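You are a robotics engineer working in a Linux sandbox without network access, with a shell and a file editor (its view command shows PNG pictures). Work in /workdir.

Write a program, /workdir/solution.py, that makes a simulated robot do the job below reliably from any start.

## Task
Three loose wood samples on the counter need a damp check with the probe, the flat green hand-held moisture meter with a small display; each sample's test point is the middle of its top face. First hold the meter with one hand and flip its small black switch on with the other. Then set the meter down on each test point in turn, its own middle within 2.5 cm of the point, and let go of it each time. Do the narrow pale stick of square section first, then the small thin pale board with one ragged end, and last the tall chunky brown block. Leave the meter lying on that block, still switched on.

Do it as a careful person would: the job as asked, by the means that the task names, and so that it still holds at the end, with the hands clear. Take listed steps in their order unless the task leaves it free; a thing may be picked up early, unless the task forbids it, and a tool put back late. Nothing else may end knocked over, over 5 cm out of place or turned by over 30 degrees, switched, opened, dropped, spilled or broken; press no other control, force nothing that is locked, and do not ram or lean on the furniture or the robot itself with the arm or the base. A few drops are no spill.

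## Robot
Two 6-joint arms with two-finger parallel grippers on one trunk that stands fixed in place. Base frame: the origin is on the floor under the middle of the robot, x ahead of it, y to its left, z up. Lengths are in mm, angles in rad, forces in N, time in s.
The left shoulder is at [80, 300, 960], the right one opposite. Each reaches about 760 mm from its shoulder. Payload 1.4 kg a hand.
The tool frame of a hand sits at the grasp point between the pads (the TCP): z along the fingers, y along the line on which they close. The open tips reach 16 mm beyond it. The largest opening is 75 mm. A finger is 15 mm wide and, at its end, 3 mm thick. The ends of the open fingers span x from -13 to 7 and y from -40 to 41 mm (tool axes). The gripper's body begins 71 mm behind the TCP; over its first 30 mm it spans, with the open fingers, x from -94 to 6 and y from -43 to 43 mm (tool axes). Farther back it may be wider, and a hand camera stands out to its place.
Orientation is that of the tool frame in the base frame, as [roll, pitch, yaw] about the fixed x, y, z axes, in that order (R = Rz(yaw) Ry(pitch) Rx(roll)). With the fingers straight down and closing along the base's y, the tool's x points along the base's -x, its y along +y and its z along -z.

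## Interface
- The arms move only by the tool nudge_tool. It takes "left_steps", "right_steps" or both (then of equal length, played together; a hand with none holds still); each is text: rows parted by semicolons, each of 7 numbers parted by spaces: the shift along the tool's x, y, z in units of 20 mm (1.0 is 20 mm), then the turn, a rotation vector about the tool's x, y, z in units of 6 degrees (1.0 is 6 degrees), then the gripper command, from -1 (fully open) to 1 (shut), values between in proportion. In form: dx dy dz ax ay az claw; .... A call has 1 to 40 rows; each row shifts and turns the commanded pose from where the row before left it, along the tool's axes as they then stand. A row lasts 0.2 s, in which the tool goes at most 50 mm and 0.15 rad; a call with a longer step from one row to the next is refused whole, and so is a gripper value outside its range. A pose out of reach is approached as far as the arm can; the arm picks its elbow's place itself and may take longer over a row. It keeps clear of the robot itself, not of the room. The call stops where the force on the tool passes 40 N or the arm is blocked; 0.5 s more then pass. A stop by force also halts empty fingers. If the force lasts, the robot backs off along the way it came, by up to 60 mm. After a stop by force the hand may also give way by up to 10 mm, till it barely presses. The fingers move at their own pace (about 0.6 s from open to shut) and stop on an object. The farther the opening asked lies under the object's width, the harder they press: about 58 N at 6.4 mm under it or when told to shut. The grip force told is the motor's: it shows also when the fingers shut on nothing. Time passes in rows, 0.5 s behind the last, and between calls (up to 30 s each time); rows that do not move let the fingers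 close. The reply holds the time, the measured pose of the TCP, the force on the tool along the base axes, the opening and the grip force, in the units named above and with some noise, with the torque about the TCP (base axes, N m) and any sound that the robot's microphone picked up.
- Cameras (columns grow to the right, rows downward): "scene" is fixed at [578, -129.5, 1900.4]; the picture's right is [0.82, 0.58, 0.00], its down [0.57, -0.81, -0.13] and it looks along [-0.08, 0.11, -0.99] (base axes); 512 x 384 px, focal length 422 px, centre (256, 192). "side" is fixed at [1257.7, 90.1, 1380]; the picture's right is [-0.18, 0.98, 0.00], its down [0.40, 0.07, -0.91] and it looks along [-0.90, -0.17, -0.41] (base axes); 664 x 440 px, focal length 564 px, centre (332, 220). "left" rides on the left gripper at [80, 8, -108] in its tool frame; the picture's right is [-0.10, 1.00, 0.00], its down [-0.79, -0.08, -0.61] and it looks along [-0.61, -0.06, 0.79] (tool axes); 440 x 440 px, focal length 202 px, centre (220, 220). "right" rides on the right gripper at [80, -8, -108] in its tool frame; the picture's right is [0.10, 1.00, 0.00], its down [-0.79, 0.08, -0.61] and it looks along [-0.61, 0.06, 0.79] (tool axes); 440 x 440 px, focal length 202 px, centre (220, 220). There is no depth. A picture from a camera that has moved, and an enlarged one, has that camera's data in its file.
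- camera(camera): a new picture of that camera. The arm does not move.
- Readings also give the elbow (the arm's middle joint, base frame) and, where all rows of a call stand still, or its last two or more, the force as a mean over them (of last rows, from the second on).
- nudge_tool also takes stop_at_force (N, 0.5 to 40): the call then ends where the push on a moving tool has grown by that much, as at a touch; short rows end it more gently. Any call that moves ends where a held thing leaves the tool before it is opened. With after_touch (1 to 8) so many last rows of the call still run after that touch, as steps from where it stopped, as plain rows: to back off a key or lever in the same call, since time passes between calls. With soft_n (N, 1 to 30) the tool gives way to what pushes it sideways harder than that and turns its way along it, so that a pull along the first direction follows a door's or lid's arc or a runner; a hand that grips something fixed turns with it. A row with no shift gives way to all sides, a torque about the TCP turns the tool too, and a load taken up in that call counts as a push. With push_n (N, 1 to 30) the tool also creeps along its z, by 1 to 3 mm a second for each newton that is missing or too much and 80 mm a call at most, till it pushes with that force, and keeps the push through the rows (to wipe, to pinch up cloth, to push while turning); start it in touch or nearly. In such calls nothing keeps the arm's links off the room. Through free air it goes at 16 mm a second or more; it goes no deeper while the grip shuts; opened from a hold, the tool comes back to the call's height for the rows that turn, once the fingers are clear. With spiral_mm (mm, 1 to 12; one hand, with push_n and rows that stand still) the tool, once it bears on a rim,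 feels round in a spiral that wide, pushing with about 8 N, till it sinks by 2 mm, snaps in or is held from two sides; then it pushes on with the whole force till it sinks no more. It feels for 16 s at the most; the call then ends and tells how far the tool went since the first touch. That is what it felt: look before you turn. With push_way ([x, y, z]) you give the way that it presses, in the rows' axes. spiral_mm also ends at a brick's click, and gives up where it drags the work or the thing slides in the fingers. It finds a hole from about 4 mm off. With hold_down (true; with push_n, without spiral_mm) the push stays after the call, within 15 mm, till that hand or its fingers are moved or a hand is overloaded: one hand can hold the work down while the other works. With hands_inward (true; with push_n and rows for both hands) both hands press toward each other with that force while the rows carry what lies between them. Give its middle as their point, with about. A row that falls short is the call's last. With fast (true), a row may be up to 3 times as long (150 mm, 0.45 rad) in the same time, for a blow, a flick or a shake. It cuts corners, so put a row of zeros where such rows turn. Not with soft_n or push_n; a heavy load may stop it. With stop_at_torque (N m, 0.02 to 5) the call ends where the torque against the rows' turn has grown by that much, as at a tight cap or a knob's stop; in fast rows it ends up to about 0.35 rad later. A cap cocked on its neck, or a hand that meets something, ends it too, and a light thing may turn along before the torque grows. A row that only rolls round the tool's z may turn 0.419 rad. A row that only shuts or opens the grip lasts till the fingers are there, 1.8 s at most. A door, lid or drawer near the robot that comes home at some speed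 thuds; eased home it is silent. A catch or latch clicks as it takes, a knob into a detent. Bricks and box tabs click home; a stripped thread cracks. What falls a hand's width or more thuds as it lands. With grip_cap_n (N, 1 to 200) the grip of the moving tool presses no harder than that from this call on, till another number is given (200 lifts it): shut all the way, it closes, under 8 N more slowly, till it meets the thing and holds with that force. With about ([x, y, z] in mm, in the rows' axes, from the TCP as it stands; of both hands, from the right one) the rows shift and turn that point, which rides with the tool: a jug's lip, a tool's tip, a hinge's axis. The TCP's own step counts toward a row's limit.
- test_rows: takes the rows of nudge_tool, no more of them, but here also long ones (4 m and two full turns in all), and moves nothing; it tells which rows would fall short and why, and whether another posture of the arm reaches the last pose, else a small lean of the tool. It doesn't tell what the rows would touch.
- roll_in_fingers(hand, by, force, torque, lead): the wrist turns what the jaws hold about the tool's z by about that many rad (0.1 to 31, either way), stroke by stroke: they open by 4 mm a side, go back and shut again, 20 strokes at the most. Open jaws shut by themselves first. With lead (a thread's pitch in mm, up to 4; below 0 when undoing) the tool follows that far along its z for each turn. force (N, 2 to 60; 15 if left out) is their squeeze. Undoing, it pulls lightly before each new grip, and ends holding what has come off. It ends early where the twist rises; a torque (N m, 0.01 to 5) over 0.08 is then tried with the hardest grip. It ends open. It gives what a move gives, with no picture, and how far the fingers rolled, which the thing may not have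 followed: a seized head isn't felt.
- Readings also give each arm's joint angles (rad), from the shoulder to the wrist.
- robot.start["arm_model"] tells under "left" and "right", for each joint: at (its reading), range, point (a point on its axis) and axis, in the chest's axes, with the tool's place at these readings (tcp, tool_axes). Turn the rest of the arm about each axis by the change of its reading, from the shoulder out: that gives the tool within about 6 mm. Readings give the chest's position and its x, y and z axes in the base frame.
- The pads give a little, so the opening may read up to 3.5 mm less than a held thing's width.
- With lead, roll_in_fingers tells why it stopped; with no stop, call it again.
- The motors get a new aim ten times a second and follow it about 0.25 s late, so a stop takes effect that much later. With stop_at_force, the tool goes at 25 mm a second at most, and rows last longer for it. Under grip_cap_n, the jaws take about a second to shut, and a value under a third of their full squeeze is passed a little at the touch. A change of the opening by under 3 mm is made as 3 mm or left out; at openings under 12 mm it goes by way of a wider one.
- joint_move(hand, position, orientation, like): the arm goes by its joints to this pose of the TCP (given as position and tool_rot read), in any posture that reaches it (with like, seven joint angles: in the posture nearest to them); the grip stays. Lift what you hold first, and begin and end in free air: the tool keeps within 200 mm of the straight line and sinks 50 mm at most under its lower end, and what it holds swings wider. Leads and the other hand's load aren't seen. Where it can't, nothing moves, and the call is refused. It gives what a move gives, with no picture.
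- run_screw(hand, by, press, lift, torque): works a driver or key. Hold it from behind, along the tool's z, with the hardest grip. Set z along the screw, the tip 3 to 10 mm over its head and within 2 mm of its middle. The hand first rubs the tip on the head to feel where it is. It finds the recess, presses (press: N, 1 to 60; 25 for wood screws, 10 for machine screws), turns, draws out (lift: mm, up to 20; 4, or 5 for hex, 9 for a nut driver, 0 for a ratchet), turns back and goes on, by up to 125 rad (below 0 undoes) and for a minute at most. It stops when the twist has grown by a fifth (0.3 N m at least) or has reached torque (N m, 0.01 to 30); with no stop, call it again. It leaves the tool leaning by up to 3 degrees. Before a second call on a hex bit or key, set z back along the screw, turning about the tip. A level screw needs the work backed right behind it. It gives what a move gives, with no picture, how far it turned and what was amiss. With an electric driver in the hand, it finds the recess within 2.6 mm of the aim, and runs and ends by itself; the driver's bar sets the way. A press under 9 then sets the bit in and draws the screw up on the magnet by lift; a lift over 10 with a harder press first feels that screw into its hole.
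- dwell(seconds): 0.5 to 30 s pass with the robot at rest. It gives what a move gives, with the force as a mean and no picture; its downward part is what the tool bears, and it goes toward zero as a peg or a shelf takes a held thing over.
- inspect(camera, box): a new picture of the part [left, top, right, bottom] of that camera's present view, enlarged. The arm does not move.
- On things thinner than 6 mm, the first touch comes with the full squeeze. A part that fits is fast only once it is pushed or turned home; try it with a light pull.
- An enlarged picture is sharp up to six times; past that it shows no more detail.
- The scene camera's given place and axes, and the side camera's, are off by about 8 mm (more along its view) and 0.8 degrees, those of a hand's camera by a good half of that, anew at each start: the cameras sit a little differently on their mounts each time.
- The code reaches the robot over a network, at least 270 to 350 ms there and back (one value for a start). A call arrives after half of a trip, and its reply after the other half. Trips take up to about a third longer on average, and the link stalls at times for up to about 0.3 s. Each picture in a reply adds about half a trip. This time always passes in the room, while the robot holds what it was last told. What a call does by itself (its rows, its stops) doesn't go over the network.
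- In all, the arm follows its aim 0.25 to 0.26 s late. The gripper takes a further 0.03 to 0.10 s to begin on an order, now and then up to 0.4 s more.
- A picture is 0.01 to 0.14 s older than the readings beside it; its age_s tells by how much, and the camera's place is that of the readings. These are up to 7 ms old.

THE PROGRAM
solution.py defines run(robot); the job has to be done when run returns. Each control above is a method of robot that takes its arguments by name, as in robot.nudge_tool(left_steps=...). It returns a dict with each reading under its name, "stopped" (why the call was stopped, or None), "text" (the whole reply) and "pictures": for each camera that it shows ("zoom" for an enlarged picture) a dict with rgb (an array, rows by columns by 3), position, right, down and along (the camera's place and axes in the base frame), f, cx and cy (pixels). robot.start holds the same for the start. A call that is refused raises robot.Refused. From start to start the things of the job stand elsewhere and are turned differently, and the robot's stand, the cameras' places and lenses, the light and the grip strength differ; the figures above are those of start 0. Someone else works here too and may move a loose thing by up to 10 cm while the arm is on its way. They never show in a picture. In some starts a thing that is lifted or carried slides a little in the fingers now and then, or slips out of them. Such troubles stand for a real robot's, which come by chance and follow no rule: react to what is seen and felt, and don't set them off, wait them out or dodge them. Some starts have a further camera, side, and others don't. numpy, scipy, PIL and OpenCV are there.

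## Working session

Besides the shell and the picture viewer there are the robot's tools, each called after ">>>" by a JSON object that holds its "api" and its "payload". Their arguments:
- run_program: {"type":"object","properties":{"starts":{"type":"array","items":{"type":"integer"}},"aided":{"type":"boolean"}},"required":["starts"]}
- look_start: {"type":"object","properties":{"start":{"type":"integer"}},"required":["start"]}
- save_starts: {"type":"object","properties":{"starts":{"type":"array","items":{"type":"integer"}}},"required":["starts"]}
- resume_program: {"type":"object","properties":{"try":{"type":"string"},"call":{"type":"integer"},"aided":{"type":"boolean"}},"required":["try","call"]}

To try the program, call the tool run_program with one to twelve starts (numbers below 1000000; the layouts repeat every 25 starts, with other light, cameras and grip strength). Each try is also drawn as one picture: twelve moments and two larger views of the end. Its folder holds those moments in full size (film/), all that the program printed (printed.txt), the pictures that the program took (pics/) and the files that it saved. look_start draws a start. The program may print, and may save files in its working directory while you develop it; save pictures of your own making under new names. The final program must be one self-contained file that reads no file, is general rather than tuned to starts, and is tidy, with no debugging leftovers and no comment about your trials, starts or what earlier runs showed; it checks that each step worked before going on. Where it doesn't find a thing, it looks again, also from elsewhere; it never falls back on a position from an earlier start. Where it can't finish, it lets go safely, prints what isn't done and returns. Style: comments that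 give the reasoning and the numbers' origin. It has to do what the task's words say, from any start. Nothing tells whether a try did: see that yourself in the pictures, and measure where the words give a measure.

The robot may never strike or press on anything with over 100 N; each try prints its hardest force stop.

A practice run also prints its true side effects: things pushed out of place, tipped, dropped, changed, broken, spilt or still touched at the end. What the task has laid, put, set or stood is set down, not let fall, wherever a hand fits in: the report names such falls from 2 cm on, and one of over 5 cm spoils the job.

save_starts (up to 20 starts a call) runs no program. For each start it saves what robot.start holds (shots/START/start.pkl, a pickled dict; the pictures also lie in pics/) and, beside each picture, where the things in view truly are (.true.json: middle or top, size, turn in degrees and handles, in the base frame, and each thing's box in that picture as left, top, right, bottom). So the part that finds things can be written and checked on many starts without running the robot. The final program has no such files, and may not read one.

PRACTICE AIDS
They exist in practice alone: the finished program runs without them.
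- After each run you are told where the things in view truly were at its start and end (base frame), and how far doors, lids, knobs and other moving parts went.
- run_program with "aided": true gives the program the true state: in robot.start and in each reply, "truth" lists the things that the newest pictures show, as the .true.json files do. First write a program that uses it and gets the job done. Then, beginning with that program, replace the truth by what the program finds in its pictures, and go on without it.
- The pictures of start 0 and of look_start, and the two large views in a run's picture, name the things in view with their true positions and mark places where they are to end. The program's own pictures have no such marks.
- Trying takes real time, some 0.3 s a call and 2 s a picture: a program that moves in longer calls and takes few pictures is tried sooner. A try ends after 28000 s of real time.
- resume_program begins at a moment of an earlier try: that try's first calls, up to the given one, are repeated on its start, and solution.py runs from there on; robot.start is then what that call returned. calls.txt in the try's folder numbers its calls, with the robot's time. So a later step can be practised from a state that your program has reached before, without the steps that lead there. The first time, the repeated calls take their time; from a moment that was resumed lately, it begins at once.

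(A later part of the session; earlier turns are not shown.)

```bash
cd /workdir; cat dev/p5_job.py
```

```text
# ---------------------------------------------------------------- the job
STEPS = ("switch", "stick", "board", "block")
ROUNDS = 30  # the job takes four to seven where nothing goes wrong; the rest is for slips and moved things
# How far the meter may lie from where a hand expects it, along and about its own axes (see fit):
LOOSE = (12, 12, 12, 0.06, 0.06, 0.06)  # by the errors of one hand
ASKEW = (20, 20, 20, 0.12, 0.12, 0.08)  # by those of both hands
SLOPING = (12, 12, 12, 0.2, 0.2, 0.08)  # when it leans on something
GRIPPED = (12, 2, 12, 0.02, 0.08, 0.02)  # between the pads
SLID = (12, 4, 12, 0.12, 0.1, 0.06)  # after sliding in them, when its rounded sides let it roll too
# The case is 43 to 52 mm wide; the opening may read 3.5 mm less, or a little more where the sides taper.
HELD_MIN, HELD_MAX = 38, 56
ON_POINT = 14  # the task allows 25 mm; the rest is kept for the error of the look from above


class Job:
    """`steps` is what is left to do, and `setbacks` counts the rounds in a row that went wrong.

    `doubted` holds the samples that have to be looked for anew, `laid_on` the one that the meter was just left on,
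    `stops` how often it has been left on the counter since the last step, and `failed_grips` the grips that did not
    lift it.
    """

    def __init__(self, robot):
        self.link = Link(robot)
        self.hands = [Hand(self.link, name) for name in HANDS]
        self.counter = Counter()
        self.steps = list(STEPS)
        self.doubted = set()
        self.laid_on, self.stops, self.setbacks, self.failed_grips = None, 0, 0, []

    @property
    def holder(self):
        return next((hand for hand in self.hands if hand.held is not None), None)

    def other(self, hand):
        return self.hands[hand is self.hands[0]]

    def route(self):
        return Route(self.counter, self.hands, self.steps)

    # ------------------------------------------------------------ moving about
    def room(self, hand, path):
        """For each tool pose, how far the hand and its load stay from all that is on the counter."""
        points = hand.points()
        if hand.held is not None:
            points = np.vstack([points, apply(hand.held, METER_POINTS)])
        points = apply(np.array(path), points)
        room = self.counter.room(points)
        if self.counter.meter is not None:
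            room = np.minimum(room, box_gap(points, self.counter.meter @ pose((0, 0, 34)), (146, 54, 34)).min(-1))
        return room

    @staticmethod
    def raised(hand, T, level):
        """A tool pose lifted to this level; drawn in and tipped forward as far as it takes to stay in reach."""
        T = shifted(T, (0, 0, max(level - T[2, 3], 0)))
        inward = (BASE[hand.name] - T[:3, 3]) * (1, 1, 0)
        share, tip = (a.ravel() for a in np.meshgrid(np.arange(0, 0.3, 0.005), np.arange(0, 45, 2) * DEG))
        options = np.array([shifted(T, inward * s) @ pose(turn=(0, -t, 0)) for s, t in zip(share, tip)])
        return options[(share + 0.5 * tip + np.maximum(12 - hand.slack(options), 0)).argmin()]

    def rise(self, hand, by):
        hand.move(self.raised(hand, hand.tool, hand.tool[2, 3] + by), 6)

    def travel(self, hand, goal):
        """Go by the lowest way that keeps 28 mm clear, so that a meter that slips has not far to fall.

        The levels run from the block's top to well over it with a load. Near its ends a way may be as tight as they.
        """
        start, best = hand.tool, (np.inf, None)
        for level in (0, 980, 1005, 1030, 1055, 1080, 1110):
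            stops = [start] + [self.raised(hand, T, level) for T in (start, goal) if T[2, 3] < level] + [goal]
            path = [T for a, b in zip(stops, stops[1:]) for T in hand.arc(a, b, 16)]
            room = self.room(hand, [start] + path)
            places = np.array([start] + path)[:, :3, 3]
            from_ends = [room[k] + 0.2 * norm(places - places[k], axis=1) - 3 for k in (0, -1)]
            lack = (np.minimum(28, np.minimum(*from_ends)) - room).max()
            if lack < best[0] - 1:
                best = lack, path
            if lack <= 0:
                break
        hand.follow(hand.joints(best[1]))

    def hover(self, hand, tool, height):
        self.travel(hand, self.raised(hand, tool, tool[2, 3] + height))

    def park(self, hand):
        """Take an empty hand up and back, out of the scene camera's view of the counter."""
        goal = pose((290, hand.side * 360, 1100), (0, 0, hand.side * 0.2)) @ tilted(55 * DEG)
        if norm((hand.tool - goal)[:3, 3]) > 60:
            # A hand that lies level beside the other one backs out the way it came.
            if norm((hand.tool - self.other(hand).tool)[:3, 3]) < 170 and hand.tool[2, 2] > -0.4:
                hand.move(shifted(hand.tool @ pose((-15, 0, -70)), (0, 0, 25)), 8)
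            if hand.tool[2, 3] < 1030:
                self.rise(hand, 1040 - hand.tool[2, 3])
            self.travel(hand, goal)
        if hand.claw > -1:
            hand.jaws(OPEN)

    @staticmethod
    def wake(hand):
        """The hands begin below the counter's top: lift this one, and calibrate it against a plain background."""
        hand.move(shifted(hand.tool, (0, 0, 100)), 20)
        x = hand.tool[0, 3] + 10
        for y, tilt in ((310, 20), (250, 10), (340, 30)):
            hand.swing(pose((x, hand.side * y, 1040)) @ tilted(tilt * DEG))
            if hand.calibrate():
                break

    # ------------------------------------------------------------ looking from above
    def scene(self, points=None, margin=0):
        """A picture from the scene camera, with the robot and its load masked."""
        view = self.link.look("scene", None, points, margin)
        for hand in self.hands:
            hand.cover_from_afar(view, 12)
        if self.holder:
            view.hide(apply(self.holder.tool @ self.holder.held, METER_HULL), 12)
        return view

    def survey(self):
        """Find the meter and the samples; what the scene camera misses, the hands' cameras seek from four places."""
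        self.counter.meter = self.counter.under = None
        missed = missing = self.counter.search(self.scene, ["meter", *SIZE])
        for hand in self.hands:
            for y, z in ((270, 1100), (70, 1070)):  # as high as the wrist allows with the camera facing the counter
                if missing:
                    hand.swing(pose((400, hand.side * y, z)) @ tilted(30 * DEG))
                    missing = self.counter.search(hand.look, missing)
            self.park(hand)
        if missing:
            raise Trouble("not in sight: the " + ", the ".join(missing))
        if missed:  # a hand places things to some 30 mm only; knowing where to look, the scene camera may do better
            self.counter.search(self.scene, missed)
        self.counter.map_free_room(self.scene())

    def look_out(self, hand):
        """Find the doubted samples while this hand holds the meter, moving its arm aside where it may hide them."""
        missing = self.counter.search(self.scene, [name for name in SIZE if name in self.doubted])
        been = [self.counter.samples[name] for name in missing]
        for _ in range(3):
            if missing:
                # 105 mm clears the block, wherever it may now stand.
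                self.rise(hand, max(COUNTER_Z + 105 - (hand.tool @ hand.held)[2, 3], 0))
                spots = [T for T in free_spots(self.counter)[0] @ inv(hand.held) if hand.slack(T) > 10] or [hand.tool]
                been.append(max(spots, key=lambda T: min(from_arm(hand, T, B) for B in been)))
                self.travel(hand, self.raised(hand, been[-1], hand.tool[2, 3]))
                missing = self.counter.search(self.scene, missing)
        if missing:
            raise Trouble("not in sight: the " + ", the ".join(missing))

    def watch(self):
        """Someone may have moved a sample while the arm was on its way: check before the hand goes down."""
        for name in SIZE:
            if name not in self.doubted and name != self.counter.under and self.counter.has_left(self.scene, name):
                self.doubted.add(name)
                raise Trouble("the %s is not where it was" % name)

    def sight_from_above(self, hand):
        """Correct the hand's place by the meter that it holds, as seen by the camera that placed the samples."""
        meter = hand.tool @ hand.held
        view = self.link.look("scene", None, apply(meter, SHELL), 35)
        for each in self.hands:
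            each.cover_from_afar(view, 5)
        seen, agree = locate(view, meter, meter_edges, 16, (10, 10, 10, 0.03, 0.03, 0.03), all_round=0.6)
        if agree > 0.35:
            believed, seen = (apply(T, [(0, 0, 22)])[0] for T in (meter, seen))
            hand.shift = hand.shift + view.on_plane(view.project(seen), believed[2]) - believed

    # ------------------------------------------------------------ looking with the hands
    def sight_meter(self, hand, meter, span):
        """Find the lying meter within `span` mm of its expected pose, and take the hand's bearing from it."""
        view = hand.look(apply(meter, SHELL), 12 + span)
        # Close up the last sighting is the best start; a search could jump to another distance.
        seen, agree = locate(view, meter, meter_edges, span if span > 10 else 0, LOOSE)
        if span <= 10 and agree < 0.55:
            seen, agree = locate(view, meter, meter_edges, span, LOOSE)
        # How a meter leans is hard to see from straight above, so the first look tries other slopes.
        if span > 40 and (agree < 0.62 or meter[2, 2] < 0.99):
            level = flat(*meter[:3, 3], yaw_of(meter))
            slopes = [(0, 0), (0, 15), (0, -15), (0, 30), (0, -30), (22, 0), (-22, 0), (45, 0), (-45, 0)]
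            guesses = [level @ pose(turn=(roll * DEG, pitch * DEG, 0)) for roll, pitch in slopes]
            sloped = best_of(locate(view, T, meter_edges, span, SLOPING) for T in guesses)
            # With all that freedom some slope always agrees a little better, so it must do clearly so.
            if sloped[1] > agree + 0.1 * (meter[2, 2] > 0.99 and agree > 0.5):
                seen, agree = sloped
        # More than a hand's own error means that the meter was moved, unless fresh surveys keep giving the same.
        limit = (25 if hand.placed else 35) + 12 * self.setbacks
        found = agree > (0.5 if span > 10 else 0.4) and green_covered(view, seen) > 0.7
        if not found or norm((seen - meter)[:2, 3]) > limit:
            raise Trouble("the meter is not where it was")
        meter = hand.take_bearing(meter, seen)
        if not self.other(hand).placed:  # much of the shift is the scene camera's, and so the same for both hands
            self.other(hand).shift = hand.shift.copy()
        return meter

    @staticmethod
    def from_the_side(holder, other, span):
        """The held meter's pose as the free hand's camera sees it, and its agreement."""
        meter = holder.tool @ holder.held
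        view = other.look(apply(meter, SHELL), 12 + span)
        edges = side_edges(apply(inv(holder.held), finger_points(holder.width, -holder.side)))
        if span <= 10:
            return locate(view, meter, edges, span, LOOSE)
        # At first the hands may disagree by 10 degrees, and the search only shifts: try three slopes, then once more.
        best = best_of(locate(view, meter @ pose(turn=(0, a * DEG, 0)), edges, span, ASKEW) for a in (0, 5, -5))
        return best_of([best, locate(view, best[0], edges, span, ASKEW)])

    def line_up(self, holder, other, span):
        """Bring the free hand's bearing into line with the holder's."""
        seen, agree = self.from_the_side(holder, other, span)
        # A shape that has slid along the case still agrees to about 0.6 with its long edges alone.
        if agree < 0.65 - 0.05 * self.setbacks:
            raise Trouble("the free hand's camera does not find the meter")
        return other.take_bearing(holder.tool @ holder.held, seen, sure=True)

    def check_hold(self, hand):
        """See that the meter is still in the hand and how it now sits there; returns whether its display is lit."""
        meter = hand.tool @ hand.held
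        view = hand.look(apply(meter, SHELL), 15)
        seen, agree = locate(view, meter, meter_edges, 0, GRIPPED)
        if agree < 0.55:
            self.link.call("dwell", seconds=0.7)  # time for the fingers to shut, if it has just slipped out
        if not HELD_MIN < hand.width < HELD_MAX:
            raise Trouble("the meter is not in the hand")
        if agree < 0.55:
            # It may have slid or swung. A pose that hides most of its outline agrees too easily, and is rated down.
            swings = [hand.tool @ pose(turn=(0, a * DEG, 0)) @ hand.held for a in (0, -12, 12, -25, 25)]
            fits = [(seen, agree)] + [locate(view, T, meter_edges, 15, SLID) for T in swings]
            merit = [share * shown(view, T, meter_edges)[0] for T, share in fits]
            best = np.argmax(merit)
            if merit[best] > merit[0] + 0.07 and fits[best][1] > 0.52:
                seen, agree = fits[best]
        if agree < 0.36:
            raise Trouble("the meter has turned in the hand")
        held = inv(hand.tool) @ seen
        hand.held = squared(held) if angle(inv(held) @ squared(held)) < 2.5 * DEG else held  # less is the fit's error
        return shows_digits(view, seen)

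    @staticmethod
    def past_load(hand, tool, view):
        """The view as it would be from this tool pose, with the fingers and the held meter masked."""
        view.T, view.hidden[:] = tool @ hand.mount, 0
        for part in (finger_points(hand.width, 1), finger_points(hand.width, -1), apply(hand.held, METER_HULL)):
            view.hide(apply(tool, part), 1.5)
        return view

    def viewpoints(self, hand, name, rest):
        """Tool poses near the meter's place of rest, best first: most of the sample in sight, and little detour."""
        top, edges = self.counter.samples[name], box_edges(SIZE[name])
        view = View(self.link.lenses[hand.name])
        options = []
        for offset in block_points((-20, 20, 55), (-105, -70, 0, 70, 105), (45, 80)):
            tool = rest @ pose(offset) @ inv(hand.held)
            if hand.slack(tool) > 10 and self.room(hand, [tool])[0] > 24:
                merit = np.sqrt(shown(self.past_load(hand, tool, view), top, edges)).sum()
                edge = self.counter.lookup(self.counter.from_edge, (tool @ hand.held)[:3, 3])
                cost = norm(offset) / 70 + norm((tool - hand.tool)[:3, 3]) / 200 + pinch(edge, 70, 25)
                options.append((cost - merit, tool))
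        return [tool for _, tool in sorted(options, key=lambda option: option[0])]

    def sight_sample(self, hand, name, rest):
        """Take the hand's bearing from the sample, from beside it: straight over it the meter would hide it."""
        top = self.counter.samples[name]
        tools = self.viewpoints(hand, name, rest)
        for tool in tools[:1] + [T for T in tools if norm((T - tools[0])[:3, 3]) > 60][:1]:
            self.travel(hand, tool)
            self.check_hold(hand)
            self.watch()
            view = hand.look(apply(top, box_corners(SIZE[name])), 25)
            view = self.past_load(hand, hand.tool, view)
            seen, agree = locate_sample(view, top, name, 30, (8, 8, 10, 0.03, 0.03, 0.03))
            if agree > 0.5:
                hand.take_bearing(top, seen)
                return
        # Where the scene camera has just found it anew, that sighting has to do.
        if name not in self.doubted:
            self.doubted.add(name)
            raise Trouble("the hand's camera does not find the " + name)

    # ------------------------------------------------------------ picking the meter up
    def fetch(self):
        """Come down on the meter in stages, with a new sighting at each, grip it by its sides and lift it."""
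        route = self.route()
        hand = min(self.hands, key=lambda h: route.pick(h, self.failed_grips)[0])
        meter, (cost, grip) = self.counter.meter, route.pick(hand, self.failed_grips)
        if cost == np.inf:
            raise Trouble("the meter is out of reach")
        # The first look is from high enough to clear the block, should that have been moved.
        above = [self.raised(hand, meter @ pose((-20, 0, 0)) @ GRIPS[grip], meter[2, 3] + z)
                 for z in (95, 115, 135, 155)]
        self.travel(hand, next((T for T in above if self.room(hand, [T])[0] > 35), above[-1]))
        meter = self.counter.meter = self.sight_meter(hand, meter, 45)
        self.watch()
        cost, grip = self.route().pick(hand, self.failed_grips)
        if cost == np.inf:
            raise Trouble("the meter is out of the %s hand's reach" % hand.name)
        self.travel(hand, self.raised(hand, meter @ pose((0, 0, HOVER)) @ GRIPS[grip], 0))
        meter = self.sight_meter(hand, meter, 15)
        self.failed_grips.append((hand, grip))  # until it has lifted the meter
        # On a sample the tips stay a little higher, or they might pinch the wood as well.
        goal = pose((0, 0, 3.5 * (meter[2, 3] > COUNTER_Z + 3))) @ GRIPS[grip]
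        for height in (HOVER, CLOSE, 0):
            tool = meter @ pose((0, 0, height)) @ goal
            hand.settle(self.raised(hand, tool, 0) if height > CLOSE else tool, 2.5 if height else 1.5, tries=3)
            meter = self.sight_meter(hand, meter, 8)
        hand.settle(meter @ goal)
        # The open fingers have 11 mm to spare on each side, and the pads must get well onto the 24 mm case.
        if np.any(np.abs(inv(meter) @ hand.tool - goal)[:3, 3] > (10, 7, 4.5)):
            raise Trouble("the fingers did not get down beside the meter")
        hand.held, self.counter.meter, self.counter.under = squared(inv(hand.tool) @ meter), None, None
        hand.jaws(0)
        self.check_hold(hand)
        self.rise(hand, HOVER + 5)
        self.check_hold(hand)
        self.failed_grips.pop()

    # ------------------------------------------------------------ the switch
    def press(self, holder, other):
        """Push the lever harder and harder until it clicks; a switch takes 2 to 25 N.

        Both arms are soft and would only bend away, so both are wound up against each other by the same force.
        """
        meter = holder.tool @ holder.held
        lever = apply(meter, [LEVER])[0]
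        way = meter[:3, :3] @ (1, 0, -0.2)  # a little downward, so that the fingers do not ride up the lever
        per_newton = {holder: holder.wound(-way, lever), other: other.wound(way, lever)}
        base = {hand: joints_for(hand.name, hand.aim)[0] for hand in per_newton}

        def aims(forces):
            return {hand: [tool_at(hand.name, base[hand] + f * per_newton[hand]) for f in forces] for hand in base}

        clicks, force = self.link.clicks, 0
        for peak in range(2, 27, 2):
            if min(slack(hand.name, T) for hand, (T,) in aims([peak]).items()) < 1:
                break
            # An arm that ends a call far behind its aim counts as blocked, so over 8 N each push eases off again.
            forces = list(np.arange(peak, force, -0.7)[::-1])
            force = min(peak, 8)
            if peak > force:
                forces += [peak, *range(peak, force - 1, -2)]
            drive(aims(forces))
            if self.link.clicks > clicks or holder.width < HELD_MIN:
                break
            # Push no harder once the fingers are past the lever, short of it or over its top.
            seen, agree = self.from_the_side(holder, other, 8)
            x, y, z = apply(inv(seen) @ other.tool, [PUSH_POINT])[0]
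            if agree < 0.4 or x > LEVER[0] + 12 or holder.side * y < -4 or z > 36:
                break
        drive(aims(np.linspace(force, 0, force + 2)[1:]))

    def flip(self, holder, other):
        """Hold the meter out and push its lever over with the free hand; a click or a lit display proves it on."""
        self.travel(holder, flip_station(self.counter, holder, other) @ inv(holder.held))
        self.check_hold(holder)
        meter = holder.tool @ holder.held
        other.jaws(0)
        self.travel(other, self.raised(other, meter @ poke(holder, *STAND_OFF) @ pose((0, 0, -40)), 1040))
        self.watch()
        other.move(meter @ poke(holder, *STAND_OFF), 10)
        for _ in range(3):
            self.check_hold(holder)
            meter = self.line_up(holder, other, 50)
            for place in APPROACH:
                other.settle(meter @ poke(holder, *place))
                meter = self.line_up(holder, other, 8)
            clicks = self.link.clicks
            other.move(meter @ poke(holder, *LEVER), 3)
            self.attempt(self.press, holder, other)
            if self.link.clicks > clicks:
                self.steps.pop(0)
            # Draw back along the fingers, so as not to sweep the lever back.
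            other.move(other.tool @ pose((-6, 0, -40)), 6)
            other.move(holder.tool @ holder.held @ poke(holder, *STAND_OFF), 10)
            if self.check_hold(holder) and self.steps[0] == "switch":
                self.steps.pop(0)
            if self.steps[0] != "switch":
                self.stops = 0
                self.park(other)
                return
        raise Trouble("the switch did not go over")

    # ------------------------------------------------------------ setting the meter down
    @staticmethod
    def lower(hand, place, floor):
        """Sink in steps of 4 mm, steering toward `place`; returns whether the meter landed above `floor`.

        Friction drowns the force of a light touch. The touch shows instead in the hand falling 9 mm short within five
        steps, which is more than friction holds back and still only a few newtons; most of that is then taken back.
        """
        short = [0.0]
        while hand.tool[2, 3] > floor:
            before = hand.tool[:3, 3]
            step = np.r_[np.clip(place - before, -3, 3)[:2] * 0.6 * (short[-1] < 1.5), -4]
            hand.command([shifted(hand.aim, step / 2), shifted(hand.aim, step)])
            short.append(4 - (before[2] - hand.tool[2, 3]))
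            if sum(short[-5:]) >= 9:
                hand.command([shifted(hand.aim, (0, 0, 8))])
                return True
        return False

    def touch_down(self, hand, place, floor):
        if not self.lower(hand, place, floor):
            raise Trouble("there is nothing under the meter")

    def release(self, hand):
        self.counter.meter, hand.held = hand.tool @ hand.held, None
        hand.jaws(OPEN)
        self.rise(hand, HOVER + 10)

    def deliver(self, hand):
        """Lay the meter on the next sample, or on the counter if the route goes by a new grip, and let go."""
        # Grips come out a little off the plan, so a second and third stop for a better one are worth ever less.
        rest, support = self.route().destination(hand, 2 * STOPOVER * self.stops ** 2)
        self.watch()
        if support:
            self.sight_sample(hand, support, rest)
        self.hover(hand, rest @ inv(hand.held), HOVER)
        self.watch()
        self.check_hold(hand)
        self.sight_from_above(hand)
        hand.settle(rest @ pose((0, 0, CLOSE)) @ inv(hand.held))
        self.check_hold(hand)
        self.sight_from_above(hand)
        goal = rest @ inv(hand.held)
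        hand.move(shifted(goal, (0, 0, 7)), 4)
        # The lowest sample is 19 mm high: a meter that sinks 13 mm too deep has missed it.
        self.touch_down(hand, goal[:3, 3], goal[2, 3] - (13 if support else 30))
        # The soft arm may creep as it bears down, and the stick is narrow. With the height now known, a second
        # landing can stop just at the touch.
        if support and norm((hand.tool - goal)[:2, 3]) > 4.5:
            goal[2, 3] = hand.tool[2, 3]
            self.rise(hand, 16)
            hand.settle(shifted(goal, (0, 0, 16)), tries=3)
            hand.move(shifted(goal, (0, 0, 8)), 4)
            self.lower(hand, goal[:3, 3], goal[2, 3] + 1.5)
        self.release(hand)
        self.laid_on, self.stops = support, 0 if support else self.stops + 1

    def put_aside(self, hand):
        """Set the meter on a free spot by touch alone, when the cameras are of no help."""
        rest, _ = self.route().destination(hand, -np.inf)
        self.hover(hand, rest @ inv(hand.held), HOVER + 20)
        self.touch_down(hand, hand.tool[:3, 3], COUNTER_Z - 15)
        self.release(hand)

    # ------------------------------------------------------------ the rounds
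    def take_stock(self):
        """Strike off the step that the survey shows done. A meter that is off has tested nothing."""
        counter, laid_on, self.laid_on = self.counter, self.laid_on, None
        if counter.lit is False:
            self.steps = list(STEPS)
        elif counter.lit and self.steps[0] == "switch":
            self.steps.pop(0)
        elif laid_on and laid_on == counter.under:
            if norm((counter.meter @ pose((MIDDLE_X, 0, 0)) - counter.samples[laid_on])[:2, 3]) < ON_POINT:
                self.steps.pop(0)

    def clear_hands(self):
        for hand in self.hands:
            if hand.width < 4:  # shut on nothing
                hand.held = None
            if hand.held is None:
                self.park(hand)

    def round(self):
        """Carry the meter one stage on, from wherever the last round left it."""
        self.clear_hands()
        if self.holder and self.setbacks >= 3:  # this grip leads nowhere
            self.put_aside(self.holder)
            return
        if self.holder:
            self.look_out(self.holder)
            self.check_hold(self.holder)
        else:
            self.survey()
            self.take_stock()
            if not self.steps:
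                return
            self.fetch()
        hand = self.holder
        if self.steps[0] == "switch" and fit_to_flip(hand):
            # The free hand's bearing at the flip holds for that posture alone, and includes the holder's error.
            other = self.other(hand)
            bearing = other.skew, other.shift, other.placed
            try:
                self.flip(hand, other)
            finally:
                other.skew, other.shift, other.placed = bearing
        self.deliver(hand)
        self.doubted.clear()

    def let_go(self):
        """On giving up: set the meter down on a free spot, failing that where it is, and take the hands away."""
        self.clear_hands()
        if self.holder:
            try:
                self.put_aside(self.holder)
            except Trouble:
                if self.holder:
                    self.touch_down(self.holder, self.holder.tool[:3, 3], COUNTER_Z - 15)
                    self.release(self.holder)
            self.clear_hands()

    def attempt(self, step, *arguments):
        try:
            step(*arguments)
        except (Trouble, self.link.robot.Refused) as trouble:
            print("Setback:", trouble)
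            return False
        return True

    def work(self):
        for hand in self.hands:
            self.attempt(self.wake, hand)
        for _ in range(ROUNDS):
            self.setbacks = 0 if self.attempt(self.round) else self.setbacks + 1
            if not self.steps:
                print("Done: the meter is on, has lain on the stick and the board, and lies on the block.")
                return
            if self.setbacks > 5:
                break
        self.attempt(self.let_go)
        undone = ["switching the meter on" if step == "switch" else "testing the " + step for step in self.steps]
        print("Not done:", ", ".join(undone))


def run(robot):
    Job(robot).work()
```

```bash
cd /workdir/dev; cat > m6.py <<'E'
import cv2,numpy as np,sys
run=sys.argv[1]; cols=int(sys.argv[2]); w=int(sys.argv[3]); ims=[]
import glob
for n in sys.argv[4:]:
    f=glob.glob(f'/workdir/runs/{run}/pics/{int(n):03d}_*.png')[0]
    im=cv2.imread(f); h=int(w*im.shape[0]/im.shape[1]); im=cv2.resize(im,(w,h),interpolation=cv2.INTER_AREA)
    c=np.zeros((w,w,3),np.uint8); c[:h]=im
    cv2.putText(c,f.split('/')[-1][:-4],(4,16),0,.5,(255,0,255),2); ims.append(c)
while len(ims)%cols: ims.append(0*ims[0])
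cv2.imwrite('t.png',np.vstack([np.hstack(ims[i:i+cols]) for i in range(0,len(ims),cols)]))
E
python3 m6.py 025_start206 5 300 248 249 267 272 290 294 312 316 337 338 339 387 183 122 12
```

```text
(no output)
```

View /workdir/dev/t.png

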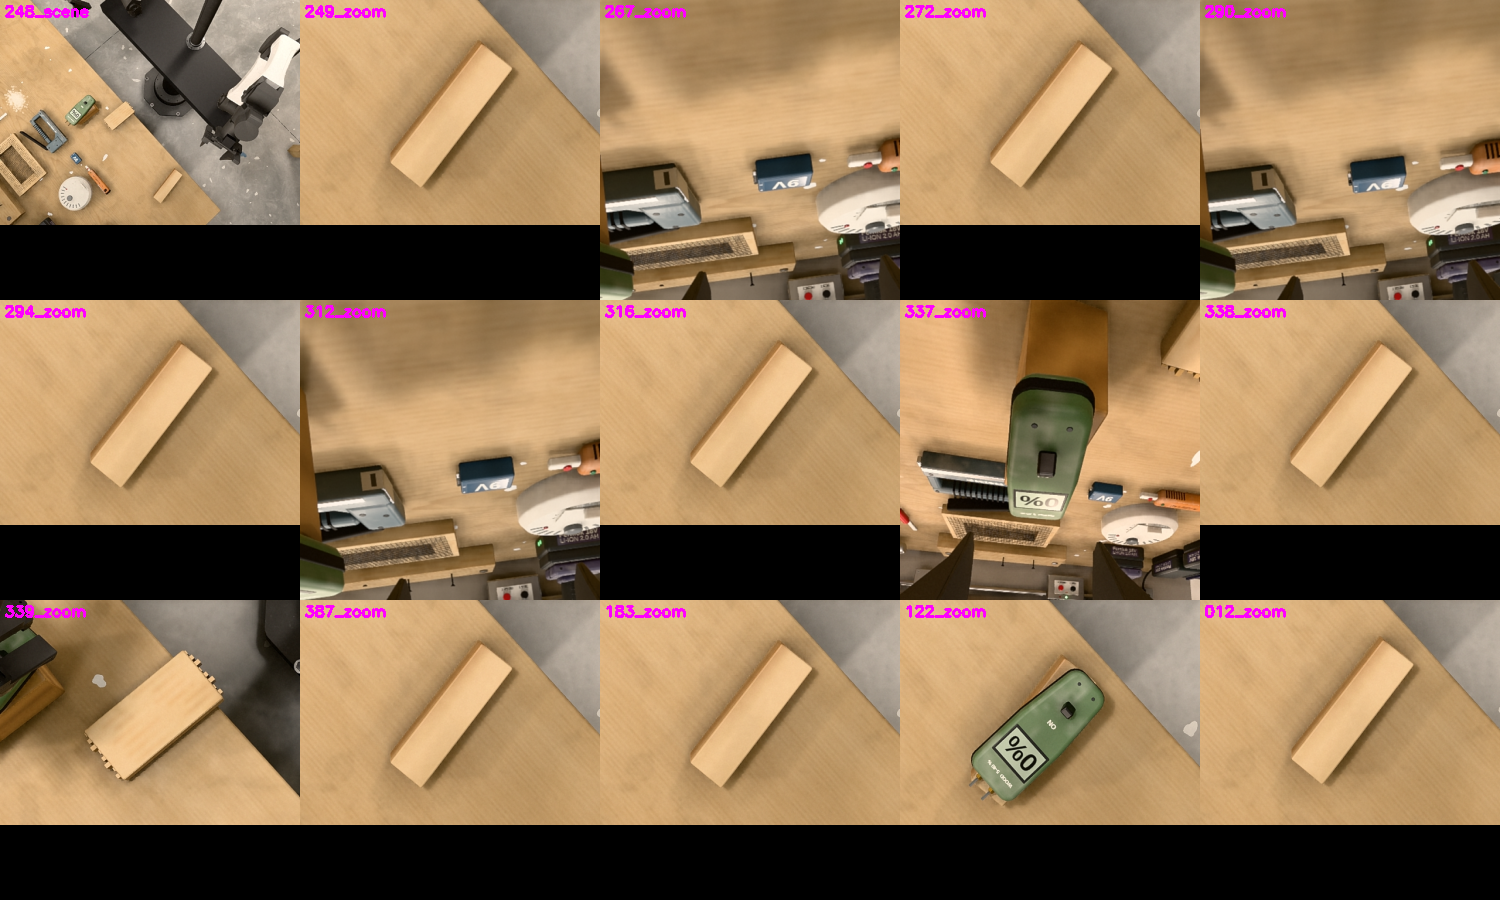

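```bash
cd /workdir/dev; python3 m6.py 025_start206 5 300 250 251 253 254 256 257 261 262 264 265 273 274 317 318 332 388 389 392 395 402
```

```text
(no output)
```

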